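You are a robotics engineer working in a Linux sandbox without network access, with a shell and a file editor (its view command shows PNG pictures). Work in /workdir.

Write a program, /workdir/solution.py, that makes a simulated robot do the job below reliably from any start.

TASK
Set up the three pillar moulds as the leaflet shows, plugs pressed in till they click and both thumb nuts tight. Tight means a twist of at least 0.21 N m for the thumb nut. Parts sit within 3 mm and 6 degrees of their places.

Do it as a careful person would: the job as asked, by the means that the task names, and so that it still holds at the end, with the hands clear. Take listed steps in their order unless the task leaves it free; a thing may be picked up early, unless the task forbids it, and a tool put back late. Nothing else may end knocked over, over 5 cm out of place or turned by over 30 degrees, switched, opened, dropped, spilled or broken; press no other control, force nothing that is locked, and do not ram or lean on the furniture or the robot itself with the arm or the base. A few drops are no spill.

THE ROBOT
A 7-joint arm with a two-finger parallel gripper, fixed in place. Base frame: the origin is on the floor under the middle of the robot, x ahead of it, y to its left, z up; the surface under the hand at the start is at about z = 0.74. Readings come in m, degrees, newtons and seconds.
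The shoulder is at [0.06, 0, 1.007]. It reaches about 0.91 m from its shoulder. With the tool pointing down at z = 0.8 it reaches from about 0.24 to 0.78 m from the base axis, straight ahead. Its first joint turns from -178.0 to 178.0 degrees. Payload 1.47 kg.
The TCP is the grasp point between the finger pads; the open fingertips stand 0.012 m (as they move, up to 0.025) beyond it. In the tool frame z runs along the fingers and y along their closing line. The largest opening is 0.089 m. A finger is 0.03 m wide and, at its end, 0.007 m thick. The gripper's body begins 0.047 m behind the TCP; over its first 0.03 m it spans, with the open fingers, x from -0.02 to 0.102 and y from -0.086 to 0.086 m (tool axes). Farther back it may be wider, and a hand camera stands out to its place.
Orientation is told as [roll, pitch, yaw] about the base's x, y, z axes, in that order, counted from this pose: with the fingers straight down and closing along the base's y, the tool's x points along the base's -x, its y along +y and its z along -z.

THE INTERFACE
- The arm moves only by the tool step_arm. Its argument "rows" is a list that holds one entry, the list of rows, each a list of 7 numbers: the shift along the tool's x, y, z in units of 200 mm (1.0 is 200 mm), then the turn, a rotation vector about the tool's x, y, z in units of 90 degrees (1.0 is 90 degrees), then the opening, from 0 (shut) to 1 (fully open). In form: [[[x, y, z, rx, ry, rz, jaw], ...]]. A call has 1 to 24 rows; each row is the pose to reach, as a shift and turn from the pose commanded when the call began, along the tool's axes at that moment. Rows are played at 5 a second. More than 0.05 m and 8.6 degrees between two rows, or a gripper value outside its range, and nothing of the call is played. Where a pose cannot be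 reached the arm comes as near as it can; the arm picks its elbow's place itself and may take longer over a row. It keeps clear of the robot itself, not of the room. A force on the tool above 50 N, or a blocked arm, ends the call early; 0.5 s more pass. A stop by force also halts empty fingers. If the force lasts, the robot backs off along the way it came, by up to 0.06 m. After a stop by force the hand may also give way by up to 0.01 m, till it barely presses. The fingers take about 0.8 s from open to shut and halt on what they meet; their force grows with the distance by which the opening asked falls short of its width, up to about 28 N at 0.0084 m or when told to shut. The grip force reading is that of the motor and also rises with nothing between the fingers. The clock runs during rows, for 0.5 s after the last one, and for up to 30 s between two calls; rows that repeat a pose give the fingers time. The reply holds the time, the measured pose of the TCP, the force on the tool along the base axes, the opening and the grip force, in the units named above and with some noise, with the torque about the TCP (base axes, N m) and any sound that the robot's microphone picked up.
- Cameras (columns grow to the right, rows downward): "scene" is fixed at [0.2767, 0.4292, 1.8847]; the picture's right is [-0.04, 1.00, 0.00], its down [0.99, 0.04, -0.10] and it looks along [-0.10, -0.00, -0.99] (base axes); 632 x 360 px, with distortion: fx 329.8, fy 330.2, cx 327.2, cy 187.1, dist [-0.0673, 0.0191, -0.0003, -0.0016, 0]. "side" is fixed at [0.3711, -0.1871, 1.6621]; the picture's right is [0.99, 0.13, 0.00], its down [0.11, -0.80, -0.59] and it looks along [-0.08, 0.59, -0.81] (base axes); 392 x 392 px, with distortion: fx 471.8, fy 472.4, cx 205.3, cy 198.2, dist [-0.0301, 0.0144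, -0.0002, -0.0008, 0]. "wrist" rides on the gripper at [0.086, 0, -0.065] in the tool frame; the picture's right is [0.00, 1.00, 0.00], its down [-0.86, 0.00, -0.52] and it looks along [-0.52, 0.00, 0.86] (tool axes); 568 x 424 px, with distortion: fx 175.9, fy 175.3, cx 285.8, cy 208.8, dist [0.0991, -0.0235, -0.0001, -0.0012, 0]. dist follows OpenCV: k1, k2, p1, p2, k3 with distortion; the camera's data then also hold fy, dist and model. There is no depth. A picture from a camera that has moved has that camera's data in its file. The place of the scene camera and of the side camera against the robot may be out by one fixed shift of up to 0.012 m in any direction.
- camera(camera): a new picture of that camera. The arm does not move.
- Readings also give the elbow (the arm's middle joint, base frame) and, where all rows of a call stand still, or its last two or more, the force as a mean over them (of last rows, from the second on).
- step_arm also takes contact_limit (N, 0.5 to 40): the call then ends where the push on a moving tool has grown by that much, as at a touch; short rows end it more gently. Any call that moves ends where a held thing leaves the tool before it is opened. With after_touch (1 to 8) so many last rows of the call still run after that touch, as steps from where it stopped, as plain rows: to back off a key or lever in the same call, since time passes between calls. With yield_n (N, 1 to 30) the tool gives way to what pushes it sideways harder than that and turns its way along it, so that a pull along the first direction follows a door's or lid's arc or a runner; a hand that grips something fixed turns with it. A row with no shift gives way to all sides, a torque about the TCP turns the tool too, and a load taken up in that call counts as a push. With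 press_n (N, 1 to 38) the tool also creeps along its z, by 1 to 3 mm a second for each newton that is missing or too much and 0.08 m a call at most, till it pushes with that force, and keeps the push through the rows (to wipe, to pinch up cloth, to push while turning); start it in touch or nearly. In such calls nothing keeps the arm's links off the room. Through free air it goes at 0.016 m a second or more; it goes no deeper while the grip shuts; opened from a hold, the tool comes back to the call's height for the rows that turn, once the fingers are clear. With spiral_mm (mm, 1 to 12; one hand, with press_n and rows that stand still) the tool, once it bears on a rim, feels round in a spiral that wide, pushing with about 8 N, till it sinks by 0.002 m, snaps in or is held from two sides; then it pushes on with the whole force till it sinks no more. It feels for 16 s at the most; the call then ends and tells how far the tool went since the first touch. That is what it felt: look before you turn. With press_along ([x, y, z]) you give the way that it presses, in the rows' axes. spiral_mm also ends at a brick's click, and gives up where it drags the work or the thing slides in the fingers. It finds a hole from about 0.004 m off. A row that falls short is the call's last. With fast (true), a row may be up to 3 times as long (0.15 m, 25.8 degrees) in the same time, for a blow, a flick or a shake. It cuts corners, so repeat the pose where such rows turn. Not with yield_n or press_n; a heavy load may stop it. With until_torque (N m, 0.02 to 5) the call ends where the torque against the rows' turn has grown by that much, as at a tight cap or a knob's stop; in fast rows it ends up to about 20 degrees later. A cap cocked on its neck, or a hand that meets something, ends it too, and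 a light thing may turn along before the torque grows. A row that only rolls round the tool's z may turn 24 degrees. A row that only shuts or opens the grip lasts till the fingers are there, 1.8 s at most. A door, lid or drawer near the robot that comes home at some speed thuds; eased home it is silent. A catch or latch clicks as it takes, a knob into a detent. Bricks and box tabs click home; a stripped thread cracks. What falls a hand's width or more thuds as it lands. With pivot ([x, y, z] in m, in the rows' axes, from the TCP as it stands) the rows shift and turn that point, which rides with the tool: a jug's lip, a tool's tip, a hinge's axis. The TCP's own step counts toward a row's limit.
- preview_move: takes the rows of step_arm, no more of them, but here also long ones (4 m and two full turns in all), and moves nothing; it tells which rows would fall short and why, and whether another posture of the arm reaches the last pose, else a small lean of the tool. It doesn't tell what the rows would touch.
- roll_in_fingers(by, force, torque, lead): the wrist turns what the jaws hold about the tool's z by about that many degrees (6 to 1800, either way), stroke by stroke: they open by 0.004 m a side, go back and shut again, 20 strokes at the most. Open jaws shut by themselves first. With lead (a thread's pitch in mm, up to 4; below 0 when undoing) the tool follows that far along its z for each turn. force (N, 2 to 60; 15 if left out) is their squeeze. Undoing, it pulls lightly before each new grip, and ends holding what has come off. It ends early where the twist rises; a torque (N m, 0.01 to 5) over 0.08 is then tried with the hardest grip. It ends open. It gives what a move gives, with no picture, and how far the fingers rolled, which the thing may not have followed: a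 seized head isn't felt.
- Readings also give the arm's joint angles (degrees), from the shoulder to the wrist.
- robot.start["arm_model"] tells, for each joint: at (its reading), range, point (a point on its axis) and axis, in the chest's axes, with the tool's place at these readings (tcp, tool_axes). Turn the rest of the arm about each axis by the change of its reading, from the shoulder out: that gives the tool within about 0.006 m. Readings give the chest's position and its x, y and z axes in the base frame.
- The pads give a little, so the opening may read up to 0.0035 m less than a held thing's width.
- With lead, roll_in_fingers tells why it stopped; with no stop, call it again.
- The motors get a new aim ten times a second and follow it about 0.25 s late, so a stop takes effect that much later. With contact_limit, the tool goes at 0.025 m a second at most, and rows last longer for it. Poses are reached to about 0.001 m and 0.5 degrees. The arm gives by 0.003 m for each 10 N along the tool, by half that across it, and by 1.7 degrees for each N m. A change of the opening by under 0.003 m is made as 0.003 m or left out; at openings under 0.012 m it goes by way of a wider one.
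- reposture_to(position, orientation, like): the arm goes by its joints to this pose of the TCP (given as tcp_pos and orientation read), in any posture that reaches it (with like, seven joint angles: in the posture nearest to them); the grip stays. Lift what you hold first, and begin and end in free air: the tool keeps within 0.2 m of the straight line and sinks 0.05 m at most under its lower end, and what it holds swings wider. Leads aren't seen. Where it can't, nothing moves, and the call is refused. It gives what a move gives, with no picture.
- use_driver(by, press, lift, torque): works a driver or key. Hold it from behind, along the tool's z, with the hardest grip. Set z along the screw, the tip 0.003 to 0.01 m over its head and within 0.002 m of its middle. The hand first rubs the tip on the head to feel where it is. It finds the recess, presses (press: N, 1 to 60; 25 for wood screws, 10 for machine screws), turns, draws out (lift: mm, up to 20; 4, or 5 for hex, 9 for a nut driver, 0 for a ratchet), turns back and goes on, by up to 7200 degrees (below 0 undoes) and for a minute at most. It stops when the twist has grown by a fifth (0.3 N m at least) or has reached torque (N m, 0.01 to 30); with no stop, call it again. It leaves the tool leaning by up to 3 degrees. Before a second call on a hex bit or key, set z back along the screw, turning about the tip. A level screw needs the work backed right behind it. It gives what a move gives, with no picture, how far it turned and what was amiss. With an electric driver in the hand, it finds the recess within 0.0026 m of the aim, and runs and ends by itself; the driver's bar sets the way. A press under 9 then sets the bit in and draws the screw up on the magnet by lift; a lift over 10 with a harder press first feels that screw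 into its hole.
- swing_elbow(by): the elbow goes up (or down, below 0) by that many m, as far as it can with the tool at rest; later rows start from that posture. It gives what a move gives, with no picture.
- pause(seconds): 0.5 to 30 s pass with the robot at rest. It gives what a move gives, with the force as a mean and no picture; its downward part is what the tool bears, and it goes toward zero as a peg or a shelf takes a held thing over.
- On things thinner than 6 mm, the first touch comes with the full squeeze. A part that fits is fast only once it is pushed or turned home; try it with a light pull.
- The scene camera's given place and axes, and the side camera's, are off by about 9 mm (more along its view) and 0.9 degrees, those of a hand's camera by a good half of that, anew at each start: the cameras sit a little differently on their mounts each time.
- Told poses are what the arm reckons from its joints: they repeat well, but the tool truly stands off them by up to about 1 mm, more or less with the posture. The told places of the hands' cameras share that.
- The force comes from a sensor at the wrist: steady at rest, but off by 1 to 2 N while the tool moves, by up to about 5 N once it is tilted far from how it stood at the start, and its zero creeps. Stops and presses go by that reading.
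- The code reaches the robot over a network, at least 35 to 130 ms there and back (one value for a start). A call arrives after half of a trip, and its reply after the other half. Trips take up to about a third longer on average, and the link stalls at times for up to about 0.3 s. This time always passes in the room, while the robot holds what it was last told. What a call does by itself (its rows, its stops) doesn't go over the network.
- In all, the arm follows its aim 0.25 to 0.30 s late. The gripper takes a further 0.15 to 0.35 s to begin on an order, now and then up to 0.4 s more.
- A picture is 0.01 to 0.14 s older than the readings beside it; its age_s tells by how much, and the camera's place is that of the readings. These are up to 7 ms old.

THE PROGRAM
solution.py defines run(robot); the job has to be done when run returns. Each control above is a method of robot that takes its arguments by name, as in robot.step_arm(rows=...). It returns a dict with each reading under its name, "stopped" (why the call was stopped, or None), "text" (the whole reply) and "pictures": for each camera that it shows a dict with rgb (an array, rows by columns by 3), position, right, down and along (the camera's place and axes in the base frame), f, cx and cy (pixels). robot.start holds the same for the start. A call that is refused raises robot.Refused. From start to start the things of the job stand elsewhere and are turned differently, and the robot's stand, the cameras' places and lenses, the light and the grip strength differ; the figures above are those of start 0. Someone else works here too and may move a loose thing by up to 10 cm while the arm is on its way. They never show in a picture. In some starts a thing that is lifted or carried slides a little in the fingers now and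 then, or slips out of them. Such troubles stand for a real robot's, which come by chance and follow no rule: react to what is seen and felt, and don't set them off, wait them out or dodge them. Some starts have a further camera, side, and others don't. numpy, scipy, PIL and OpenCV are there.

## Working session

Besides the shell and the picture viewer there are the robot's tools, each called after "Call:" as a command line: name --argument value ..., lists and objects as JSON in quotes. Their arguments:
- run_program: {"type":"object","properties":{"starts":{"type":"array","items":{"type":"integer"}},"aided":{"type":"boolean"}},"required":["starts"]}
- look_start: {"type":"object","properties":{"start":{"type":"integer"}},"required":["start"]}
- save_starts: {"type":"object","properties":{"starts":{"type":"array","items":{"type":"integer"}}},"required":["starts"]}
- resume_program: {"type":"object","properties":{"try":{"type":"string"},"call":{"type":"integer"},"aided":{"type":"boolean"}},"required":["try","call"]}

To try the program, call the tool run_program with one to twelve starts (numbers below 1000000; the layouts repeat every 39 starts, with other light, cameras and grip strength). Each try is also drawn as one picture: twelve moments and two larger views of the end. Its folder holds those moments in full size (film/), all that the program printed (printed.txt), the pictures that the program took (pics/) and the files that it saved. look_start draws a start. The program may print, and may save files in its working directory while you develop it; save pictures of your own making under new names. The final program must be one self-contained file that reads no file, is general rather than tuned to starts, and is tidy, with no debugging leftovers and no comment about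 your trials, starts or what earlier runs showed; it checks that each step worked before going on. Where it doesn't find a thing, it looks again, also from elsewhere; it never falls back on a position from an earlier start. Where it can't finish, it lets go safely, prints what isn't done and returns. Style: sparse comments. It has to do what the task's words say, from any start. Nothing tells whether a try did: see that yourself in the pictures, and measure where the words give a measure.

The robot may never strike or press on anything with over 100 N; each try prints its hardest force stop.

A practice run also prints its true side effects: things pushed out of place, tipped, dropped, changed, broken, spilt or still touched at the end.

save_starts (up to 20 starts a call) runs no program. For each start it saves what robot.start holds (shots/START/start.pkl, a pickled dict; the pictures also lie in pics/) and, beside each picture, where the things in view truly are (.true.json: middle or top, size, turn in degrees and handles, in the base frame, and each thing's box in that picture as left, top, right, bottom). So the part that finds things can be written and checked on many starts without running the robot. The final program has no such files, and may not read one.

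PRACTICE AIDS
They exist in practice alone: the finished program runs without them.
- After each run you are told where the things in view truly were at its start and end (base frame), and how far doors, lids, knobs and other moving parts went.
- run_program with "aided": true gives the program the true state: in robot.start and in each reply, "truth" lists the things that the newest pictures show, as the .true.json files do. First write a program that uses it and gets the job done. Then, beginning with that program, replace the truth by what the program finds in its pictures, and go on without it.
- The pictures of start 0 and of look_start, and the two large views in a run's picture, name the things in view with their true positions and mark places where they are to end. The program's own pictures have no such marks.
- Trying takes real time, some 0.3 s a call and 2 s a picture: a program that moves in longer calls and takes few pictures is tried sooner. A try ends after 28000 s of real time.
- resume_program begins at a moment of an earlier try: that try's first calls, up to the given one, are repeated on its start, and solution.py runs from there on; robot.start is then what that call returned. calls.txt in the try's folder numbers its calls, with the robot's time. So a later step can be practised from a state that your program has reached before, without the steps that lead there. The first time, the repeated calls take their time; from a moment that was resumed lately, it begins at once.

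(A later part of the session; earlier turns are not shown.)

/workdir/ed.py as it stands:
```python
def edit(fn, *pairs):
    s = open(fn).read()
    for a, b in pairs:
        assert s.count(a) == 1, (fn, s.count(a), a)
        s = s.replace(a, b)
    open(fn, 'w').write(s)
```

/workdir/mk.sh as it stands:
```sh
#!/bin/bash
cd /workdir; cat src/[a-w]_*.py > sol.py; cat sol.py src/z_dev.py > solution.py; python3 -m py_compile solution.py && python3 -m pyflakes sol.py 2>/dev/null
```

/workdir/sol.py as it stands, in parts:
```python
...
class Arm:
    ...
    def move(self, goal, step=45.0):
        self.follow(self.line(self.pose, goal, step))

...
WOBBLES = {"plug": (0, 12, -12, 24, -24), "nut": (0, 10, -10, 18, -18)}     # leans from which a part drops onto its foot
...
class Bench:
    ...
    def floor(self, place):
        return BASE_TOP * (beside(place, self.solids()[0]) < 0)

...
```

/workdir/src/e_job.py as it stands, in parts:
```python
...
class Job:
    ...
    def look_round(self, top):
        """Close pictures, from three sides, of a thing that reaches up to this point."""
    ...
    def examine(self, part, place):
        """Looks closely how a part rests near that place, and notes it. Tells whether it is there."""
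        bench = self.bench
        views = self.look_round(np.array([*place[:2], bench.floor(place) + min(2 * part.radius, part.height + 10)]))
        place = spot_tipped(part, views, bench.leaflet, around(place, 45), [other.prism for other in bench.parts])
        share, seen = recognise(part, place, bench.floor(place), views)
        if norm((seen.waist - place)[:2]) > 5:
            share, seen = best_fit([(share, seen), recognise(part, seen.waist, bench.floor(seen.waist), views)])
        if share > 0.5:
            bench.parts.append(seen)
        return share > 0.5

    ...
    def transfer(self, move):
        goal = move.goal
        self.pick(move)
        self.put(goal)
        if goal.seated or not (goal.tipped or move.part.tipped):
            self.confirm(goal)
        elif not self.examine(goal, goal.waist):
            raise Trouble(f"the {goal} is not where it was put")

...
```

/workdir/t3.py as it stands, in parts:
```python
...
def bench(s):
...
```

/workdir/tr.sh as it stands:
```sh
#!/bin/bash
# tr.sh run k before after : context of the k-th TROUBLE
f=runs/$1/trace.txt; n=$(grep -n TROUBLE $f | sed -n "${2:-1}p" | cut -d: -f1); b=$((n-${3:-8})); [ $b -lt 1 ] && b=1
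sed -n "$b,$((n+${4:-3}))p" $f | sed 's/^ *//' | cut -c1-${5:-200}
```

Call:
run_program --starts '[26,28,31,33]' --aided true

```text
start 26: the program ran to its end; ended at 55 s after 37 calls; force stops 0; side effects: md tube2 is still touched; picture: runs/025_start26/film.png
truly, at the start (base frame, m): slim mould tube middle [0.105, 0.628, 0.78], turned 121.0 degrees; wick pin middle [0.531, 0.181, 0.806], turned 143.0 degrees; medium mould tube middle [0.115, 0.491, 0.78], turned -123.0 degrees; wick pin middle [0.563, 0.157, 0.806], turned 143.0 degrees; wide mould tube middle [0.141, 0.723, 0.78], turned 137.0 degrees; wick pin middle [0.595, 0.133, 0.806], turned 143.0 degrees; wick bar middle [0.499, 0.095, 0.747], turned -47.0 degrees; mould plug middle [0.237, 0.64, 0.752], turned -1.0 degrees; mould plug middle [0.192, 0.574, 0.752], turned -99.0 degrees; mould plug middle [0.193, 0.383, 0.752], turned -95.0 degrees; thumb nut middle [0.738, 0.152, 0.747], turned 111.0 degrees; thumb nut middle [0.647, 0.171, 0.747], turned 78.0 degrees; mould leaflet middle [0.469, 0.421, 0.89], turned -47.0 degrees; pin block middle [0.563, 0.158, 0.76], turned -37.0 degrees
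truly, at the end (base frame, m): slim mould tube middle [0.105, 0.628, 0.78], turned 121.0 degrees; wick pin middle [0.531, 0.181, 0.806], turned 143.0 degrees; medium mould tube middle [0.115, 0.491, 0.78], turned -123.0 degrees; wick pin middle [0.563, 0.157, 0.806], turned 143.0 degrees; wide mould tube middle [0.141, 0.723, 0.78], turned 137.0 degrees; wick pin middle [0.595, 0.133, 0.806], turned 143.0 degrees; wick bar middle [0.499, 0.095, 0.747], turned -47.0 degrees; mould plug middle [0.237, 0.64, 0.752], turned -1.0 degrees; mould plug middle [0.192, 0.574, 0.752], turned -99.0 degrees; mould plug middle [0.193, 0.383, 0.752], turned -95.0 degrees; thumb nut middle [0.738, 0.152, 0.747], turned 111.0 degrees; thumb nut middle [0.647, 0.171, 0.747], turned 78.0 degrees; mould leaflet middle [0.469, 0.421, 0.89], turned -47.0 degrees
Traceback (most recent call last):
  File "solution.py", line 1769, in run
    try: _run(Spy(robot))
         ~~~~^^^^^^^^^^^^
  File "solution.py", line 1698, in run
    job.work()
    ~~~~~~~~^^
  File "solution.py", line 1790, in _work
    cost = -0.3 * np.minimum(np.repeat(room, len(P) // len(G)), 110) + 8 * rng.random(len(P)) - 0.3 * abs(P[:, 4] - m.grasp.tilt)
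                                             ~~~~~~~^^~~~~~~~
ZeroDivisionError: integer division or modulo by zero

t 55 cpu 8

start 28: the program ran to its end; ended at 436 s after 193 calls; force stops 0; side effects: none; picture: runs/025_start28/film.png
truly, at the start (base frame, m): slim mould tube middle [0.488, -0.167, 0.78], turned -175.0 degrees; wick pin middle [0.476, -0.282, 0.806], turned 67.0 degrees; medium mould tube middle [0.379, 0.328, 0.78], turned -177.0 degrees; wick pin middle [0.461, -0.319, 0.806], turned 67.0 degrees; wide mould tube middle [0.464, 0.324, 0.78], turned -23.0 degrees; wick pin middle [0.445, -0.356, 0.806], turned 67.0 degrees; wick bar middle [0.363, -0.155, 0.747], turned 88.0 degrees; mould plug middle [0.405, 0.159, 0.752], turned -177.0 degrees; mould plug middle [0.473, 0.157, 0.752], turned -132.0 degrees; mould plug middle [0.384, 0.435, 0.752], turned -135.0 degrees; thumb nut middle [0.568, -0.326, 0.747], turned -79.0 degrees; thumb nut middle [0.477, -0.456, 0.747], turned 73.0 degrees; mould leaflet middle [0.594, -0.035, 0.89], turned -90.0 degrees
truly, at the end (base frame, m): slim mould tube middle [0.488, -0.167, 0.78], turned -175.0 degrees; wick pin middle [0.374, 0.16, 0.745], turned 151.0 degrees; medium mould tube middle [0.379, 0.328, 0.78], turned -177.0 degrees; wick pin middle [0.461, -0.319, 0.806], turned 67.0 degrees; wide mould tube middle [0.496, 0.276, 0.78], turned -148.0 degrees; wick pin middle [0.445, -0.355, 0.806], turned 67.0 degrees; wick bar middle [0.363, -0.155, 0.747], turned 88.0 degrees; mould plug middle [0.404, 0.159, 0.752], turned -176.0 degrees; mould plug middle [0.473, 0.157, 0.752], turned -132.0 degrees; mould plug middle [0.384, 0.435, 0.752], turned -135.0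 degrees; thumb nut middle [0.568, -0.326, 0.747], turned -79.0 degrees; thumb nut middle [0.477, -0.456, 0.747], turned 73.0 degrees; mould leaflet middle [0.594, -0.035, 0.89], turned -90.0 degrees
stock [('wide tube', 90), ('pin', 86)] missing []
wide tube 90 > 90 = 90; T the wide tube is not where it was put
stock [('pin', 86)] missing []
pin 86 fit 46; end [('pin', 86)] []
Done.
t 436 cpu 51

start 31: the program ran to its end; ended at 81 s after 50 calls; force stops 0; side effects: md pin0 is still touched; picture: runs/025_start31/film.png
truly, at the start (base frame, m): slim mould tube middle [0.411, 0.463, 0.78], turned -150.0 degrees; wick pin middle [0.569, -0.113, 0.806], turned 56.0 degrees; medium mould tube middle [0.55, 0.258, 0.78], turned 160.0 degrees; wick pin middle [0.546, -0.146, 0.806], turned 56.0 degrees; wide mould tube middle [0.566, 0.425, 0.78], turned -168.0 degrees; wick pin middle [0.524, -0.179, 0.806], turned 56.0 degrees; wick bar middle [0.443, -0.104, 0.747], turned -81.0 degrees; mould plug middle [0.417, 0.333, 0.752], turned 179.0 degrees; mould plug middle [0.464, 0.54, 0.752], turned 48.0 degrees; mould plug middle [0.605, 0.525, 0.752], turned 177.0 degrees; thumb nut middle [0.589, -0.259, 0.747], turned -142.0 degrees; thumb nut middle [0.559, 0.101, 0.747], turned 112.0 degrees
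truly, at the end (base frame, m): slim mould tube middle [0.411, 0.463, 0.78], turned -150.0 degrees; wick pin middle [0.569, -0.113, 0.806], turned 56.0 degrees; medium mould tube middle [0.55, 0.258, 0.78], turned 160.0 degrees; wick pin middle [0.546, -0.146, 0.806], turned 56.0 degrees; wide mould tube middle [0.548, 0.361, 0.78], turned -104.0 degrees; wick pin middle [0.524, -0.179, 0.806], turned 56.0 degrees; wick bar middle [0.443, -0.104, 0.747], turned -81.0 degrees; mould plug middle [0.417, 0.333, 0.752], turned 179.0 degrees; mould plug middle [0.464, 0.54, 0.752], turned 48.0 degrees; mould plug middle [0.605, 0.525, 0.752], turned 177.0 degrees; thumb nut middle [0.589, -0.259, 0.747], turned -142.0 degrees; thumb nut middle [0.559, 0.101, 0.747], turned 112.0 degrees; pin block middle [0.548, -0.146, 0.76], turned -124.0 degrees; mould leaflet middle [0.644, 0.15, 0.89], turned -90.0 degrees
Traceback (most recent call last):
  File "solution.py", line 1769, in run
    try: _run(Spy(robot))
         ~~~~^^^^^^^^^^^^
  File "solution.py", line 1698, in run
    job.work()
    ~~~~~~~~^^
  File "solution.py", line 1790, in _work
    cost = -0.3 * np.minimum(np.repeat(room, len(P) // len(G)), 110) + 8 * rng.random(len(P)) - 0.3 * abs(P[:, 4] - m.grasp.tilt)
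                                             ~~~~~~~^^~~~~~~~
ZeroDivisionError: integer division or modulo by zero

t 80 cpu 8

start 33: the program ran to its end; ended at 437 s after 190 calls; force stops 0; side effects: none; picture: runs/025_start33/film.png
truly, at the start (base frame, m): slim mould tube middle [0.252, 0.347, 0.78], turned 41.0 degrees; wick pin middle [0.387, 0.327, 0.806], turned 156.0 degrees; medium mould tube middle [0.139, 0.75, 0.78], turned -159.0 degrees; wick pin middle [0.424, 0.31, 0.806], turned 156.0 degrees; wide mould tube middle [-0.018, 0.756, 0.78], turned 89.0 degrees; wick pin middle [0.46, 0.294, 0.806], turned 156.0 degrees; wick bar middle [0.424, 0.15, 0.747], turned -44.0 degrees; mould plug middle [0.196, 0.575, 0.752], turned 144.0 degrees; mould plug middle [0.099, 0.607, 0.752], turned 42.0 degrees; mould plug middle [0.156, 0.429, 0.752], turned -147.0 degrees; thumb nut middle [0.526, 0.161, 0.747], turned 54.0 degrees; thumb nut middle [0.632, 0.224, 0.747], turned -152.0 degrees; corner post middle [0.605, -0.11, 0.81], turned -45.0 degrees; pin block middle [0.424, 0.311, 0.76], turned -24.0 degrees; corner post middle [0.64, -0.145, 0.81], turned -45.0 degrees; top frame middle [0.495, -0.177, 0.746], turned -42.0 degrees
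truly, at the end (base frame, m): slim mould tube middle [0.252, 0.347, 0.78], turned 41.0 degrees; wick pin middle [0.387, 0.326, 0.806], turned 156.0 degrees; medium mould tube middle [0.139, 0.75, 0.78], turned -159.0 degrees; wick pin middle [0.511, 0.265, 0.745], turned -13.0 degrees; wide mould tube middle [-0.029, 0.716, 0.78], turned 42.0 degrees; wick pin middle [0.46, 0.294, 0.806], turned 156.0 degrees; wick bar middle [0.424, 0.15, 0.747], turned -44.0 degrees; mould plug middle [0.196, 0.575, 0.752], turned 144.0 degrees; mould plug middle [0.099, 0.607, 0.752], turned 42.0 degrees; mould plug middle [0.156, 0.429, 0.752], turned -147.0 degrees; thumb nut middle [0.526, 0.161, 0.747], turned 54.0 degrees; thumb nut middle [0.632, 0.224, 0.747], turned -152.0 degrees; pin block middle [0.423, 0.311, 0.76], turned -24.0 degrees; corner post middle [0.605, -0.11, 0.81], turned -45.0 degrees; mould leaflet middle [0.348, 0.551, 0.89], turned -45.0 degrees; corner post middle [0.64, -0.145, 0.81], turned -45.0 degrees
stock [('wide tube', 90), ('pin', 86)] missing []
T the wide tube is not where it was put
stock [('pin', 86)] missing []
pin 86 fit None; pin 86 > 86 = 86; pin 86 fit 66; end [('pin', 86)] []
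Done.
t 436 cpu 50
```

```bash
cd /workdir && ./tr.sh 025_start28 1 28 3 180 | grep -v '^\.'; echo; ./tr.sh 025_start33 1 28 3 180| grep -v '^\.'
```

```text
> reach_down [-348.7   98.3   44.2  525.   -30. ] wide tube[-307.2   87.1   26.   345.    90. ]
!#144 t322 step {'contact_limit': 5} p[-349.3   98.5   43.6  165.4  -30. ] w64.4 F[-0.4 -0.1  0.3] q[ 33  10 -24 -26]  
> check_hold ([-1.   0.3  0. ] [-0.3 -1.   0. ]) (0 -3 3)
> set_down wide tube[-325.9   60.7    0.  -180. ]
> carry wide tube[-325.9   60.7    0.  -180. ] 10
> check_hold ([-0. -0. -1.] [0. 1. 0.]) (0 4 8 12)
!#149 t337 step {'contact_limit': 3.0} p[-344.5   61.1   42.9    0.3   60. ] w51.2 F[0.  0.1 0.4] q[ 60 -18 -22 140] 9: TOUCH 
> let_go wide tube[-325.9   60.7    0.  -180. ]
> examine wide tube[-325.9   60.7    0.  -180. ] [-325.9   60.7   40. ]
> look_round [-325.9   60.7   52. ]
!#153 t350 step {'contact_limit': 5} p[-326.8   62.   105.6  120.3   -9.9] w39.6 F[-0.9 -0.4  2.9] q[39 -7  4  0]  
#154 cam TRUE wide mould tube [-325.    61.6   40. ] rel [10.   1.4 64.8] tilt 0 yaw -58
!#156 t359 step {'contact_limit': 5} p[-327.6   59.9  105.5  209.8  -10.1] w39.6 F[-0.5 -0.1  1.1] q[ 36   0 -14 -75] 18: TOUCH 
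#157 cam TRUE wide mould tube [-325.    61.6   40. ] rel [ 8.4  0.3 65. ] tilt 0 yaw -58
!#160 t371 step {'contact_limit': 5} p[-325.1   61.9  105.5   15.2  -10. ] w39.6 F[-0.5  0.   1. ] q[ 45 -16  21  89] 18: TOUCH 
#161 cam TRUE wide mould tube [-325.    61.6   40. ] rel [11.4  0.2 64.5] tilt 0 yaw -58
= spot_tipped [-280.9  101.7   26. ]
= recognise (0.19 wide tube[-281.8  102.6    0.     0. ])
TROUBLE the wide tube is not where it was put
> back_off
> straighten

> check_hold ([0.9 0.5 0. ] [-0.5  0.9  0. ]) (0 -3 3)
> set_down wide tube[-376.1    0.2    0.    75. ]
> carry wide tube[-376.1    0.2    0.    75. ] 10
> check_hold ([-0. -0. -1.] [-1.   0.3  0. ]) (0 4 8 12)
!#119 t260 step {'contact_limit': 3.0} p[-381.2  -16.6   41.5   75.    60.2] w51.1 F[ 1.9 -3.2  1. ] q[107  12 -79 123] 8: TOUCH 
> let_go wide tube[-376.1    0.2    0.    75. ]
> examine wide tube[-376.1    0.2    0.    75. ] [-376.1    0.2   40. ]
> look_round [-376.1    0.2   52. ]
!#124 t273 swin {'by': 0.2} p[-375.3   -3.   178.7  -75.1  -25. ] w39.6 F[ 0.2 -1.3  0.5] T0.06 q[  88   20  -38 -119]  {'out of reach, approached': 'row 1'}
!#125 t278 step {'contact_limit': 5} p[-375.9   -3.3  108.5  -75.1  -25.1] w39.6 F[ 0.6 -1.8  4.3] q[  88   18  -42 -114]  
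#126 cam TRUE wide mould tube [-376.9    0.    40. ] rel [25.9 -0.1 63.5] tilt 0 yaw 87
!#129 t293 step {'contact_limit': 5} p[-373.1    1.9  108.5   15.   -25.1] w39.6 F[-0.6 -1.   4. ] q[ 92  -2  29 105]  
#130 cam TRUE wide mould tube [-376.9    0.    40. ] rel [25.2  0.8 63.8] tilt 0 yaw 87
!#133 t305 step {'contact_limit': 5} p[-375.5   -0.8  106.6  135.3   10.1] w39.6 F[-0.3 -1.4  4.2] q[92  9 -9 12]  
#134 cam TRUE wide mould tube [-376.9    0.    40. ] rel [-10.1  -0.   65.8] tilt 0 yaw 87
= spot_tipped [-367.1   45.2   26. ]
= recognise (0.26 wide tube[-372.3   44.7    0.     0. ])
= recognise (0.26 wide tube[-372.2   44.7    0.     0. ])
TROUBLE the wide tube is not where it was put
> back_off
> straighten
```

```bash
cd /workdir && python3 - <<'E'
from ed import edit
edit('src/e_job.py', ("""        views = self.look_round(np.array([*place[:2], bench.floor(place) + min(2 * part.radius, part.height + 10)]))
""", """        height = part.height if part.kind == "tube" else min(2 * part.radius, part.height + 10)
        views = self.look_round(np.array([*place[:2], bench.floor(place) + height]))
"""), ("""        if goal.seated or not (goal.tipped or move.part.tipped):
""", """        if goal.seated or not (goal.tipped or move.part.tipped and goal.kind in WOBBLES):
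"""))
E
./mk.sh
```

```text
(no output)
```

Call:
run_program --starts '[20,25,26,27,28,31,32,33,34,36,37,38]' --aided true

```text
start 20: the program ran to its end; ended at 365 s after 207 calls; force stops 0; side effects: none; picture: runs/026_start20/film.png
truly, at the start (base frame, m): slim mould tube middle [0.854, -0.17, 0.78], turned -179.0 degrees; wick pin middle [0.304, -0.535, 0.806], turned 55.0 degrees; medium mould tube middle [0.727, -0.006, 0.78], turned -100.0 degrees; wick pin middle [0.281, -0.567, 0.806], turned 55.0 degrees; wide mould tube middle [0.809, -0.053, 0.78], turned 117.0 degrees; wick pin middle [0.258, -0.6, 0.806], turned 55.0 degrees; wick bar middle [0.225, -0.499, 0.747], turned -136.0 degrees; mould plug middle [0.781, -0.214, 0.752], turned -120.0 degrees; mould plug middle [0.587, -0.168, 0.752], turned -124.0 degrees; mould plug middle [0.699, -0.119, 0.752], turned -17.0 degrees; thumb nut middle [0.221, -0.693, 0.747], turned -63.0 degrees; thumb nut middle [0.399, -0.613, 0.747], turned 40.0 degrees
truly, at the end (base frame, m): slim mould tube middle [0.854, -0.17, 0.78], turned -179.0 degrees; wick pin middle [0.304, -0.535, 0.806], turned 55.0 degrees; medium mould tube middle [0.429, -0.34, 0.778], turned -117.0 degrees; wick pin middle [0.281, -0.567, 0.806], turned 55.0 degrees; wide mould tube middle [0.809, -0.053, 0.78], turned 117.0 degrees; wick pin middle [0.258, -0.6, 0.806], turned 55.0 degrees; wick bar middle [0.225, -0.499, 0.747], turned -136.0 degrees; mould plug middle [0.531, -0.296, 0.765], turned -130.0 degrees; mould plug middle [0.488, -0.34, 0.765], turned 24.0 degrees; mould plug middle [0.44, -0.387, 0.765], turned -124.0 degrees; thumb nut middle [0.221, -0.693, 0.747], turned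 -63.0 degrees; thumb nut middle [0.399, -0.613, 0.747], turned 40.0 degrees; blue tape gun middle [0.727, 0.311, 0.769], turned -35.0 degrees; mould leaflet middle [0.581, -0.405, 0.89], turned -130.0 degrees
Setback: stopped in row 1: the held thing left the tool; the commanded pose is now the measured one.
Setback: there is no clear way for the hand.
Setback: the medium tube is not where it was put.
File "solution.py", line 1390, in search
    if self.examine(part, place):
       ~~~~~~~~~~~~^^^^^^^^^^^^^
  File "solution.py", line 1746, in g
    try: r = f(*a, **k)
             ~^^^^^^^^^
  File "solution.py", line 1376, in examine
    place = spot_tipped(part, views, bench.leaflet, around(place, 45), [other.prism for other in bench.parts])
  File "solution.py", line 1746, in g
    try: r = f(*a, **k)
             ~^^^^^^^^^
  File "solution.py", line 884, in spot_tipped
    score[(x < area[0]) | (x > area[1]) | (y < area[2]) | (y > area[3])] = -1
    ~~~~~^^^^^^^^^^^^^^^^^^^^^^^^^^^^^^^^^^^^^^^^^^^^^^^^^^^^^^^^^^^^^^^
TypeError: 'numpy.float64' object does not support item assignment

t 365 cpu 27

start 25: the program ran to its end; ended at 924 s after 329 calls; force stops 0; side effects: none; picture: runs/026_start25/film.png
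truly, at the start (base frame, m): slim mould tube middle [0.466, 0.383, 0.78], turned -166.0 degrees; wick pin middle [0.623, 0.262, 0.806], turned 135.0 degrees; medium mould tube middle [0.233, 0.727, 0.78], turned -152.0 degrees; wick pin middle [0.651, 0.234, 0.806], turned 135.0 degrees; wide mould tube middle [0.152, 0.664, 0.78], turned -128.0 degrees; wick pin middle [0.679, 0.205, 0.806], turned 135.0 degrees; wick bar middle [0.403, 0.261, 0.747], turned 144.0 degrees; mould plug middle [0.224, 0.604, 0.752], turned -34.0 degrees; mould plug middle [0.303, 0.664, 0.752], turned 166.0 degrees; mould plug middle [0.197, 0.5, 0.752], turned -129.0 degrees; thumb nut middle [0.656, 0.12, 0.747], turned 131.0 degrees; thumb nut middle [0.612, 0.151, 0.747], turned -73.0 degrees; mould leaflet middle [0.491, 0.491, 0.89], turned -45.0 degrees
truly, at the end (base frame, m): slim mould tube middle [0.331, 0.425, 0.805], turned 94.0 degrees; wick pin middle [0.375, 0.382, 0.819], turned 160.0 degrees; medium mould tube middle [0.374, 0.382, 0.805], turned -102.0 degrees; wick pin middle [0.331, 0.425, 0.819], turned -86.0 degrees; wide mould tube middle [0.422, 0.335, 0.805], turned -120.0 degrees; wick pin middle [0.422, 0.335, 0.819], turned -140.0 degrees; wick bar middle [0.379, 0.378, 0.852], turned -45.0 degrees; mould plug middle [0.332, 0.425, 0.765], turned 6.0 degrees; mould plug middle [0.375, 0.382, 0.765], turned 81.0 degrees; mould plug middle [0.422, 0.334, 0.764], turned -103.0 degrees; thumb nut middle [0.299, 0.457, 0.867], turned -76.0 degrees; thumb nut middle [0.458, 0.299, 0.866], turned 0.0 degrees; mould leaflet middle [0.491, 0.491, 0.89], turned -45.0 degrees
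Done.
t 924 cpu 27

start 26: the program ran to its end; ended at 997 s after 353 calls; force stops 0; side effects: none; picture: runs/026_start26/film.png
truly, at the start (base frame, m): slim mould tube middle [0.105, 0.628, 0.78], turned 121.0 degrees; wick pin middle [0.531, 0.181, 0.806], turned 143.0 degrees; medium mould tube middle [0.115, 0.491, 0.78], turned -123.0 degrees; wick pin middle [0.563, 0.157, 0.806], turned 143.0 degrees; wide mould tube middle [0.141, 0.723, 0.78], turned 137.0 degrees; wick pin middle [0.595, 0.133, 0.806], turned 143.0 degrees; wick bar middle [0.499, 0.095, 0.747], turned -47.0 degrees; mould plug middle [0.237, 0.64, 0.752], turned -1.0 degrees; mould plug middle [0.192, 0.574, 0.752], turned -99.0 degrees; mould plug middle [0.193, 0.383, 0.752], turned -95.0 degrees; thumb nut middle [0.738, 0.152, 0.747], turned 111.0 degrees; thumb nut middle [0.647, 0.171, 0.747], turned 78.0 degrees; mould leaflet middle [0.469, 0.421, 0.89], turned -47.0 degrees; pin block middle [0.563, 0.158, 0.76], turned -37.0 degrees
truly, at the end (base frame, m): slim mould tube middle [0.296, 0.39, 0.805], turned 141.0 degrees; wick pin middle [0.34, 0.347, 0.819], turned 172.0 degrees; medium mould tube middle [0.339, 0.347, 0.805], turned -159.0 degrees; wick pin middle [0.296, 0.391, 0.819], turned -88.0 degrees; wide mould tube middle [0.387, 0.299, 0.805], turned 41.0 degrees; wick pin middle [0.387, 0.299, 0.819], turned 91.0 degrees; wick bar middle [0.342, 0.343, 0.852], turned -45.0 degrees; mould plug middle [0.296, 0.39, 0.765], turned 20.0 degrees; mould plug middle [0.339, 0.346, 0.765], turned -78.0 degrees; mould plug middle [0.387, 0.299, 0.765], turned 170.0 degrees; thumb nut middle [0.422, 0.264, 0.866], turned -91.0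 degrees; thumb nut middle [0.264, 0.422, 0.867], turned -1.0 degrees; mould leaflet middle [0.469, 0.421, 0.89], turned -47.0 degrees
Setback: stopped in row 12: the held thing left the tool; the commanded pose is now the measured one.
Done.
t 997 cpu 35

start 27: the program ran to its end; ended at 954 s after 345 calls; force stops 0; side effects: none; picture: runs/026_start27/film.png
truly, at the start (base frame, m): slim mould tube middle [0.185, 0.414, 0.78], turned -12.0 degrees; wick pin middle [0.417, 0.28, 0.806], turned 148.0 degrees; medium mould tube middle [0.2, 0.704, 0.78], turned -137.0 degrees; wick pin middle [0.451, 0.258, 0.806], turned 148.0 degrees; wide mould tube middle [0.017, 0.767, 0.78], turned -113.0 degrees; wick pin middle [0.485, 0.237, 0.806], turned 148.0 degrees; wick bar middle [0.461, 0.136, 0.747], turned -46.0 degrees; mould plug middle [0.065, 0.54, 0.752], turned 1.0 degrees; mould plug middle [0.12, 0.6, 0.752], turned -42.0 degrees; mould plug middle [0.085, 0.683, 0.752], turned -109.0 degrees; thumb nut middle [0.298, 0.299, 0.747], turned -99.0 degrees; thumb nut middle [0.525, 0.153, 0.747], turned 94.0 degrees; mould leaflet middle [0.371, 0.499, 0.89], turned -47.0 degrees; pin block middle [0.451, 0.259, 0.76], turned -32.0 degrees
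truly, at the end (base frame, m): slim mould tube middle [0.225, 0.46, 0.805], turned 16.0 degrees; wick pin middle [0.317, 0.369, 0.819], turned -120.0 degrees; medium mould tube middle [0.269, 0.418, 0.805], turned -147.0 degrees; wick pin middle [0.27, 0.418, 0.819], turned -138.0 degrees; wide mould tube middle [0.317, 0.37, 0.805], turned 107.0 degrees; wick pin middle [0.226, 0.461, 0.819], turned -87.0 degrees; wick bar middle [0.273, 0.413, 0.852], turned -45.0 degrees; mould plug middle [0.226, 0.46, 0.765], turned 13.0 degrees; mould plug middle [0.269, 0.417, 0.765], turned -38.0 degrees; mould plug middle [0.316, 0.37, 0.765], turned 138.0 degrees; thumb nut middle [0.351, 0.334, 0.866], turned 127.0 degrees; thumb nut middle [0.193, 0.493, 0.867], turned -9.0 degrees; mould leaflet middle [0.371, 0.499, 0.89], turned -47.0 degrees
Done.
t 954 cpu 41

start 28: the program ran to its end; ended at 902 s after 311 calls; force stops 0; side effects: none; picture: runs/026_start28/film.png
truly, at the start (base frame, m): slim mould tube middle [0.488, -0.167, 0.78], turned -175.0 degrees; wick pin middle [0.476, -0.282, 0.806], turned 67.0 degrees; medium mould tube middle [0.379, 0.328, 0.78], turned -177.0 degrees; wick pin middle [0.461, -0.319, 0.806], turned 67.0 degrees; wide mould tube middle [0.464, 0.324, 0.78], turned -23.0 degrees; wick pin middle [0.445, -0.356, 0.806], turned 67.0 degrees; wick bar middle [0.363, -0.155, 0.747], turned 88.0 degrees; mould plug middle [0.405, 0.159, 0.752], turned -177.0 degrees; mould plug middle [0.473, 0.157, 0.752], turned -132.0 degrees; mould plug middle [0.384, 0.435, 0.752], turned -135.0 degrees; thumb nut middle [0.568, -0.326, 0.747], turned -79.0 degrees; thumb nut middle [0.477, -0.456, 0.747], turned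 73.0 degrees; mould leaflet middle [0.594, -0.035, 0.89], turned -90.0 degrees
truly, at the end (base frame, m): slim mould tube middle [0.436, 0.016, 0.805], turned 111.0 degrees; wick pin middle [0.436, -0.112, 0.819], turned 42.0 degrees; medium mould tube middle [0.435, -0.044, 0.805], turned 133.0 degrees; wick pin middle [0.436, -0.045, 0.819], turned 151.0 degrees; wide mould tube middle [0.435, -0.112, 0.805], turned -112.0 degrees; wick pin middle [0.436, 0.016, 0.819], turned -133.0 degrees; wick bar middle [0.436, -0.05, 0.852], turned -90.0 degrees; mould plug middle [0.435, 0.016, 0.765], turned -117.0 degrees; mould plug middle [0.435, -0.045, 0.765], turned 146.0 degrees; mould plug middle [0.435, -0.112, 0.765], turned 99.0 degrees; thumb nut middle [0.435, -0.162, 0.866], turned -12.0 degrees; thumb nut middle [0.435, 0.062, 0.867], turned -6.0 degrees; mould leaflet middle [0.594, -0.035, 0.89], turned -90.0 degrees
truly, parts that move: brown carton right top flap turns from 90 (shut) to 0 (open) degrees: -0 at the start, -0 to -0 on the way, -0 at the end; brown carton back top flap turns from 90 (shut) to 0 (open) degrees: 0 at the start, 0 to 0 on the way, 0 at the end
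Done.
t 902 cpu 26

start 31: the program ran to its end; ended at 1053 s after 373 calls; force stops 0; side effects: none; picture: runs/026_start31/film.png
truly, at the start (base frame, m): slim mould tube middle [0.411, 0.463, 0.78], turned -150.0 degrees; wick pin middle [0.569, -0.113, 0.806], turned 56.0 degrees; medium mould tube middle [0.55, 0.258, 0.78], turned 160.0 degrees; wick pin middle [0.546, -0.146, 0.806], turned 56.0 degrees; wide mould tube middle [0.566, 0.425, 0.78], turned -168.0 degrees; wick pin middle [0.524, -0.179, 0.806], turned 56.0 degrees; wick bar middle [0.443, -0.104, 0.747], turned -81.0 degrees; mould plug middle [0.417, 0.333, 0.752], turned 179.0 degrees; mould plug middle [0.464, 0.54, 0.752], turned 48.0 degrees; mould plug middle [0.605, 0.525, 0.752], turned 177.0 degrees; thumb nut middle [0.589, -0.259, 0.747], turned -142.0 degrees; thumb nut middle [0.559, 0.101, 0.747], turned 112.0 degrees
truly, at the end (base frame, m): slim mould tube middle [0.485, 0.216, 0.805], turned -156.0 degrees; wick pin middle [0.486, 0.088, 0.819], turned 131.0 degrees; medium mould tube middle [0.485, 0.155, 0.805], turned 60.0 degrees; wick pin middle [0.485, 0.217, 0.819], turned 91.0 degrees; wide mould tube middle [0.485, 0.088, 0.805], turned 177.0 degrees; wick pin middle [0.485, 0.155, 0.819], turned 96.0 degrees; wick bar middle [0.485, 0.15, 0.852], turned -90.0 degrees; mould plug middle [0.485, 0.216, 0.765], turned -159.0 degrees; mould plug middle [0.485, 0.155, 0.765], turned 12.0 degrees; mould plug middle [0.485, 0.088, 0.765], turned 77.0 degrees; thumb nut middle [0.485, 0.038, 0.866], turned -66.0 degrees; thumb nut middle [0.485, 0.262, 0.867], turned -76.0 degrees; mould leaflet middle [0.644, 0.15, 0.89], turned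 -90.0 degrees
Setback: the yellow plug is not where it was.
Done.
t 1053 cpu 33

start 32: the program ran to its end; ended at 897 s after 321 calls; force stops 0; side effects: none; picture: runs/026_start32/film.png
truly, at the start (base frame, m): slim mould tube middle [0.409, 0.224, 0.78], turned -102.0 degrees; wick pin middle [0.592, 0.235, 0.806], turned 140.0 degrees; medium mould tube middle [0.287, 0.677, 0.78], turned 114.0 degrees; wick pin middle [0.623, 0.209, 0.806], turned 140.0 degrees; wide mould tube middle [0.226, 0.621, 0.78], turned -8.0 degrees; wick pin middle [0.653, 0.183, 0.806], turned 140.0 degrees; wick bar middle [0.705, 0.041, 0.747], turned 132.0 degrees; mould plug middle [0.14, 0.659, 0.752], turned -169.0 degrees; mould plug middle [0.2, 0.486, 0.752], turned -99.0 degrees; mould plug middle [0.251, 0.395, 0.752], turned 71.0 degrees; thumb nut middle [0.728, 0.109, 0.747], turned -81.0 degrees; thumb nut middle [0.766, 0.189, 0.747], turned 42.0 degrees; mould leaflet middle [0.598, 0.386, 0.89], turned -45.0 degrees
truly, at the end (base frame, m): slim mould tube middle [0.366, 0.39, 0.805], turned -52.0 degrees; wick pin middle [0.457, 0.298, 0.819], turned 129.0 degrees; medium mould tube middle [0.41, 0.346, 0.805], turned -117.0 degrees; wick pin middle [0.411, 0.347, 0.819], turned -156.0 degrees; wide mould tube middle [0.457, 0.299, 0.805], turned -83.0 degrees; wick pin middle [0.367, 0.391, 0.819], turned -91.0 degrees; wick bar middle [0.414, 0.343, 0.852], turned -45.0 degrees; mould plug middle [0.367, 0.39, 0.765], turned -143.0 degrees; mould plug middle [0.41, 0.346, 0.765], turned -178.0 degrees; mould plug middle [0.458, 0.299, 0.765], turned -18.0 degrees; thumb nut middle [0.334, 0.422, 0.867], turned 112.0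 degrees; thumb nut middle [0.493, 0.264, 0.866], turned 106.0 degrees
Done.
t 897 cpu 26

start 33: the program ran to its end; ended at 858 s after 307 calls; force stops 0; side effects: none; picture: runs/026_start33/film.png
truly, at the start (base frame, m): slim mould tube middle [0.252, 0.347, 0.78], turned 41.0 degrees; wick pin middle [0.387, 0.327, 0.806], turned 156.0 degrees; medium mould tube middle [0.139, 0.75, 0.78], turned -159.0 degrees; wick pin middle [0.424, 0.31, 0.806], turned 156.0 degrees; wide mould tube middle [-0.018, 0.756, 0.78], turned 89.0 degrees; wick pin middle [0.46, 0.294, 0.806], turned 156.0 degrees; wick bar middle [0.424, 0.15, 0.747], turned -44.0 degrees; mould plug middle [0.196, 0.575, 0.752], turned 144.0 degrees; mould plug middle [0.099, 0.607, 0.752], turned 42.0 degrees; mould plug middle [0.156, 0.429, 0.752], turned -147.0 degrees; thumb nut middle [0.526, 0.161, 0.747], turned 54.0 degrees; thumb nut middle [0.632, 0.224, 0.747], turned -152.0 degrees; corner post middle [0.605, -0.11, 0.81], turned -45.0 degrees; pin block middle [0.424, 0.311, 0.76], turned -24.0 degrees; corner post middle [0.64, -0.145, 0.81], turned -45.0 degrees; top frame middle [0.495, -0.177, 0.746], turned -42.0 degrees
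truly, at the end (base frame, m): slim mould tube middle [0.191, 0.496, 0.805], turned 76.0 degrees; wick pin middle [0.387, 0.326, 0.806], turned 156.0 degrees; medium mould tube middle [0.233, 0.452, 0.805], turned 86.0 degrees; wick pin middle [0.424, 0.31, 0.806], turned 156.0 degrees; wide mould tube middle [0.281, 0.405, 0.805], turned -42.0 degrees; wick pin middle [0.077, 0.149, 0.051], turned 79.0 degrees; wick bar middle [0.237, 0.449, 0.852], turned -45.0 degrees; mould plug middle [0.19, 0.496, 0.765], turned 49.0 degrees; mould plug middle [0.233, 0.453, 0.765], turned 26.0 degrees; mould plug middle [0.281, 0.405, 0.765], turned 83.0 degrees; thumb nut middle [0.158, 0.528, 0.867], turned -24.0 degrees; thumb nut middle [0.316, 0.37, 0.866], turned -42.0 degrees; blue tape gun middle [-0.417, 0.692, 0.769], turned 55.0 degrees
Setback: stopped in row 4: the held thing left the tool; the commanded pose is now the measured one.
Setback: stopped in row 15: the held thing left the tool; the commanded pose is now the measured one.
File "solution.py", line 1390, in search
    if self.examine(part, place):
       ~~~~~~~~~~~~^^^^^^^^^^^^^
  File "solution.py", line 1746, in g
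    try: r = f(*a, **k)
             ~^^^^^^^^^
  File "solution.py", line 1376, in examine
    place = spot_tipped(part, views, bench.leaflet, around(place, 45), [other.prism for other in bench.parts])
  File "solution.py", line 1746, in g
    try: r = f(*a, **k)
             ~^^^^^^^^^
  File "solution.py", line 884, in spot_tipped
    score[(x < area[0]) | (x > area[1]) | (y < area[2]) | (y > area[3])] = -1
    ~~~~~^^^^^^^^^^^^^^^^^^^^^^^^^^^^^^^^^^^^^^^^^^^^^^^^^^^^^^^^^^^^^^^
TypeError: 'numpy.float64' object does not support item assignment

t 858 cpu 25

start 34: the program ran to its end; ended at 931 s after 315 calls; force stops 0; side effects: none; picture: runs/026_start34/film.png
truly, at the start (base frame, m): slim mould tube middle [0.023, 0.609, 0.78], turned -125.0 degrees; wick pin middle [0.397, 0.253, 0.806], turned 143.0 degrees; medium mould tube middle [0.101, 0.52, 0.78], turned -56.0 degrees; wick pin middle [0.429, 0.229, 0.806], turned 143.0 degrees; wide mould tube middle [0.139, 0.603, 0.78], turned -125.0 degrees; wick pin middle [0.46, 0.205, 0.806], turned 143.0 degrees; wick bar middle [0.43, 0.098, 0.747], turned 131.0 degrees; mould plug middle [0.137, 0.382, 0.752], turned 137.0 degrees; mould plug middle [-0.062, 0.649, 0.752], turned -12.0 degrees; mould plug middle [0.245, 0.261, 0.752], turned 80.0 degrees; thumb nut middle [0.501, 0.159, 0.747], turned -163.0 degrees; thumb nut middle [0.553, 0.212, 0.747], turned -112.0 degrees; pin block middle [0.429, 0.23, 0.76], turned -37.0 degrees; corner post middle [0.605, -0.18, 0.81], turned -45.0 degrees
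truly, at the end (base frame, m): slim mould tube middle [0.19, 0.425, 0.805], turned -115.0 degrees; wick pin middle [0.281, 0.335, 0.819], turned -107.0 degrees; medium mould tube middle [0.233, 0.382, 0.805], turned -81.0 degrees; wick pin middle [0.234, 0.383, 0.819], turned -138.0 degrees; wide mould tube middle [0.28, 0.335, 0.805], turned -130.0 degrees; wick pin middle [0.19, 0.425, 0.819], turned -86.0 degrees; wick bar middle [0.237, 0.378, 0.852], turned -45.0 degrees; mould plug middle [0.19, 0.425, 0.765], turned -149.0 degrees; mould plug middle [0.233, 0.382, 0.765], turned -45.0 degrees; mould plug middle [0.281, 0.334, 0.764], turned 0.0 degrees; thumb nut middle [0.316, 0.299, 0.866], turned 131.0 degrees; thumb nut middle [0.158, 0.457, 0.867], turned 31.0 degrees; mould leaflet middle [0.373, 0.444, 0.89], turned -49.0 degrees
Done.
t 931 cpu 23

start 36: the program ran to its end; ended at 1164 s after 450 calls; force stops 0; side effects: none; picture: runs/026_start36/film.png
truly, at the start (base frame, m): slim mould tube middle [0.326, 0.37, 0.78], turned -119.0 degrees; wick pin middle [0.476, 0.18, 0.806], turned 146.0 degrees; medium mould tube middle [0.151, 0.383, 0.78], turned -130.0 degrees; wick pin middle [0.51, 0.158, 0.806], turned 146.0 degrees; wide mould tube middle [-0.087, 0.626, 0.78], turned -51.0 degrees; wick pin middle [0.543, 0.136, 0.806], turned 146.0 degrees; wick bar middle [0.435, 0.077, 0.747], turned -39.0 degrees; mould plug middle [-0.012, 0.53, 0.752], turned 64.0 degrees; mould plug middle [0.056, 0.573, 0.752], turned 162.0 degrees; mould plug middle [0.092, 0.465, 0.752], turned 133.0 degrees; thumb nut middle [0.574, 0.036, 0.747], turned 165.0 degrees; thumb nut middle [0.563, 0.219, 0.747], turned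 -142.0 degrees; mould leaflet middle [0.388, 0.43, 0.89], turned -45.0 degrees; pin block middle [0.509, 0.159, 0.76], turned -34.0 degrees
truly, at the end (base frame, m): slim mould tube middle [0.225, 0.39, 0.805], turned 125.0 degrees; wick pin middle [0.316, 0.299, 0.819], turned -134.0 degrees; medium mould tube middle [0.269, 0.347, 0.805], turned -145.0 degrees; wick pin middle [0.269, 0.347, 0.819], turned -144.0 degrees; wide mould tube middle [0.316, 0.299, 0.805], turned -62.0 degrees; wick pin middle [0.226, 0.39, 0.819], turned -92.0 degrees; wick bar middle [0.273, 0.343, 0.852], turned -45.0 degrees; mould plug middle [0.226, 0.39, 0.765], turned 98.0 degrees; mould plug middle [0.269, 0.346, 0.765], turned 139.0 degrees; mould plug middle [0.316, 0.299, 0.765], turned 18.0 degrees; thumb nut middle [0.193, 0.422, 0.867], turned 58.0 degrees; thumb nut middle [0.351, 0.264, 0.866], turned -25.0 degrees; mould leaflet middle [0.388, 0.43, 0.89], turned -45.0 degrees
Setback: the blue plug is not where it was.
Setback: stopped in row 7: the held thing left the tool; the commanded pose is now the measured one.
Setback: stopped in row 5: the held thing left the tool; the commanded pose is now the measured one.
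Setback: stopped in row 24: the held thing left the tool; the commanded pose is now the measured one.
Done.
t 1164 cpu 42

start 37: the program ran to its end; ended at 952 s after 360 calls; force stops 0; side effects: none; picture: runs/026_start37/film.png
truly, at the start (base frame, m): slim mould tube middle [0.25, 0.648, 0.78], turned -53.0 degrees; wick pin middle [0.491, 0.306, 0.806], turned 131.0 degrees; medium mould tube middle [0.191, 0.46, 0.78], turned -8.0 degrees; wick pin middle [0.517, 0.276, 0.806], turned 131.0 degrees; wide mould tube middle [0.115, 0.567, 0.78], turned 133.0 degrees; wick pin middle [0.543, 0.245, 0.806], turned 131.0 degrees; wick bar middle [0.407, 0.262, 0.747], turned 144.0 degrees; mould plug middle [0.211, 0.742, 0.752], turned 46.0 degrees; mould plug middle [0.107, 0.677, 0.752], turned -49.0 degrees; mould plug middle [0.007, 0.729, 0.752], turned 79.0 degrees; thumb nut middle [0.561, 0.173, 0.747], turned -31.0 degrees; thumb nut middle [0.632, 0.212, 0.747], turned 173.0 degrees
truly, at the end (base frame, m): slim mould tube middle [0.261, 0.495, 0.805], turned -133.0 degrees; wick pin middle [0.352, 0.406, 0.819], turned -123.0 degrees; medium mould tube middle [0.304, 0.453, 0.805], turned -8.0 degrees; wick pin middle [0.304, 0.453, 0.819], turned -140.0 degrees; wide mould tube middle [0.351, 0.406, 0.805], turned 143.0 degrees; wick pin middle [0.261, 0.496, 0.819], turned -84.0 degrees; wick bar middle [0.308, 0.449, 0.852], turned -45.0 degrees; mould plug middle [0.261, 0.496, 0.765], turned 85.0 degrees; mould plug middle [0.304, 0.453, 0.765], turned -49.0 degrees; mould plug middle [0.351, 0.405, 0.765], turned -44.0 degrees; thumb nut middle [0.387, 0.37, 0.866], turned 43.0 degrees; thumb nut middle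 [0.228, 0.528, 0.867], turned 76.0 degrees; mould leaflet middle [0.459, 0.488, 0.89], turned -43.0 degrees
Setback: the nut is not where it was.
Done.
t 952 cpu 29

start 38: the program ran to its end; ended at 975 s after 366 calls; force stops 0; side effects: none; picture: runs/026_start38/film.png
truly, at the start (base frame, m): slim mould tube middle [0.248, 0.285, 0.78], turned -15.0 degrees; wick pin middle [0.415, 0.183, 0.806], turned 117.0 degrees; medium mould tube middle [0.148, 0.598, 0.78], turned -159.0 degrees; wick pin middle [0.433, 0.147, 0.806], turned 117.0 degrees; wide mould tube middle [0.094, 0.714, 0.78], turned -138.0 degrees; wick pin middle [0.451, 0.111, 0.806], turned 117.0 degrees; wick bar middle [0.641, 0.059, 0.747], turned 91.0 degrees; mould plug middle [0.135, 0.512, 0.752], turned 142.0 degrees; mould plug middle [0.05, 0.634, 0.752], turned 151.0 degrees; mould plug middle [0.096, 0.418, 0.752], turned -16.0 degrees; thumb nut middle [0.447, 0.26, 0.747], turned -6.0 degrees; thumb nut middle [0.565, 0.199, 0.747], turned 159.0 degrees; pin block middle [0.433, 0.148, 0.76], turned -63.0 degrees; mould leaflet middle [0.405, 0.441, 0.89], turned -45.0 degrees
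truly, at the end (base frame, m): slim mould tube middle [0.225, 0.389, 0.805], turned 34.0 degrees; wick pin middle [0.317, 0.299, 0.819], turned -163.0 degrees; medium mould tube middle [0.268, 0.346, 0.805], turned -178.0 degrees; wick pin middle [0.269, 0.347, 0.819], turned -143.0 degrees; wide mould tube middle [0.316, 0.299, 0.805], turned -137.0 degrees; wick pin middle [0.226, 0.39, 0.819], turned -92.0 degrees; wick bar middle [0.273, 0.343, 0.852], turned -45.0 degrees; mould plug middle [0.226, 0.39, 0.765], turned -173.0 degrees; mould plug middle [0.269, 0.346, 0.765], turned 121.0 degrees; mould plug middle [0.316, 0.299, 0.765], turned -126.0 degrees; thumb nut middle [0.351, 0.264, 0.866], turned 146.0 degrees; thumb nut middle [0.193, 0.422, 0.867], turned 61.0 degrees; mould leaflet middle [0.405, 0.441, 0.89], turned -45.0 degrees; pin block middle [0.433, 0.148, 0.76], turned -63.0 degrees
Done.
t 974 cpu 29
```

```bash
cd /workdir && ./tr.sh 026_start20 1 10 60 200 | grep -v '^\.' | cut -c1-190 | head -70
```

```text
> fit_plug red plug*[ -5.   0.  12. 150.]
> carry red plug*[ -5.   0.  12. 150.] 15
> check_hold ([-0. -0. -1.] [-0.5 -0.9  0. ]) (0 4 8 12)
#57 cam TRUE mould plug [-5.1  3.6 31. ] rel [ 2.6  3.6 42.8] tilt 19 yaw 46
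= measure (0.30 red plug[ -2.    3.5  31.  149.7   0.2])
= measure (0.07 red plug[ -4.7  -1.2  26.1 149.7   0.2])
= measure (0.07 red plug[ -4.8  -1.4  25.7 149.7   0.2])
= measure (0.10 red plug[ -4.7  -1.3  25.3 149.7   0.2])
!#58 t98 step  p[ -5.6  -0.8  71.5 149.7   0.2] w0.0 F[-0.3  0.6  0.2] q[-45   7  -4 -50] 1: the held thing left the tool 
TROUBLE stopped in row 1: the held thing left the tool; the commanded pose is now the measured one
> back_off
> straighten
!#62 t104 repo  p[  26.  -244.7  399.5   96.1   -0.2] w12.0 F[-0.1  0.2  0.4] T-0.01 q[-40   0   0   0]  
!#63 t105 repo  p[  26.  -244.7  399.7   96.1   -0.1] w12.0 F[0.1 0.3 0.7] T-0.01 q[-40   0   0   0]  
> sweep
!#65 t110 swin {'by': 0.2} p[424.1 -30.  242.6  54.4  27.3] w12.0 F[-0.2  0.2  0.4] T0.00 q[-55 -27  12  -8]  {'out of reach, approached': 'row 1'}
#66 cam TRUE wick pin [340.6  21.8  66. ] rel [-86.9 -97.2 154.4] tilt 1 yaw -170
!#68 t113 swin {'by': 0.2} p[278.3 -30.1 246.6  66.5  22.6] w12.0 F[0.  0.  0.6] T-0.01 q[-45 -24   1   0]  {'out of reach, approached': 'row 1'}
#69 cam TRUE wick pin [262.2   8.3  66. ] rel [-42.9 -30.4 177.7] tilt 1 yaw -170
#71 cam TRUE wick pin [262.2   8.3  66. ] rel [ -6.8 113.3 191.9] tilt 1 yaw -170
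#73 cam TRUE mould leaflet [-25.8 111.7 150. ] rel [102.6 -17.1 143.4] tilt 0 yaw 5
#75 cam TRUE mould leaflet [-25.8 111.7 150. ] rel [ 55.  148.5 124.7] tilt 0 yaw 5
#77 cam TRUE medium mould tube [-410.9  -67.9   40. ] rel [ -51.1 -135.2  200.8] tilt 0 yaw 35
#79 cam TRUE medium mould tube [-410.9  -67.9   40. ] rel [-133.2  -16.   152.7] tilt 0 yaw 35
> take_stock [7]
= spot (0.96 yellow plug[-300.4  118.4    0.     0. ])
= measure (0.84 yellow plug[-300.6  118.4    0.     0. ])
= spot (0.96 wide tube[-434.8   24.3    0.     0. ])
= measure (0.70 wide tube[-434.7   24.3    0.     0. ])
= spot (0.96 medium tube[-409.9  -67.2    0.     0. ])
= measure (0.68 medium tube[-410.3  -66.9    0.     0. ])
= spot (0.96 slim tube[-384.6  137.2    0.     0. ])
= measure (0.76 slim tube[-384.8  138.2    0.     0. ])
= spot (0.91 bar[294.2 -73.3   0.    0. ])
= measure (1.00 bar[293.9 -73.4   0.   -0.5])
= spot (0.94 nut[250.9 131.    0.    0. ])
= measure (0.94 nut[250.9 130.6   0.    0. ])
= spot (0.92 nut[433.   61.3   0.    0. ])
= measure (0.99 nut[433.1  61.1   0.    0. ])
= spot (0.88 pin[302.6  14.    8.    0. ])
= measure (0.97 pin[302.4  13.7   8.    0. ])
= spot (0.92 pin[341.3  20.6   8.    0. ])
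= measure (0.85 pin[341.3  20.4   8.    0. ])
= spot (0.90 pin[262.6   6.8   8.    0. ])
= measure (0.89 pin[262.5   6.5   8.    0. ])
= spot (0.74 red plug[-3.5 -0.4  0.   0. ])
= measure (0.51 red plug[-4.7 -0.7  0.   0. ])
> examine red plug[-4.7 -0.7  0.   0. ] [-4.7 -0.7  0. ]
> look_round [-4.7 -0.7 46.3]
!#81 t134 step {'contact_limit': 5} p[ -3.5  -0.3  98.3  30.3 -10. ] w38.8 F[0.1 0.6 0.6] q[-28 -16  19  51]  
#82 cam TRUE mould plug [-5.8  0.  26. ] rel [10.8 -1.3 71.5] tilt 0 yaw 49
!#84 t144 step {'contact_limit': 5} p[ -5.5  -0.7  98.6 164.9 -10.2] w38.8 F[0.1 0.2 0.3] q[-30  -6  -8 -60]  
#85 cam TRUE mould plug [-5.8  0.  26. ] rel [13.3  0.5 71.4] tilt 0 yaw 49
!#88 t155 swin {'by': 0.2} p[ -4.4  -1.8 176.3 -60.1  -9.9] w38.8 F[0.2 0.3 0.5] T-0.02 q[-13 -28  14 146]  {'out of reach, approached': 'row 1'}
!#89 t160 step {'contact_limit': 5} p[ -3.8  -2.   98.3 -60.1  -9.9] w38.8 F[-0.1  0.5  0.5] q[-19 -22  19 142]  
#90 cam TRUE mould plug [-5.8  0.  26. ] rel [ 9.8  1.1 71.7] tilt 0 yaw 49
```

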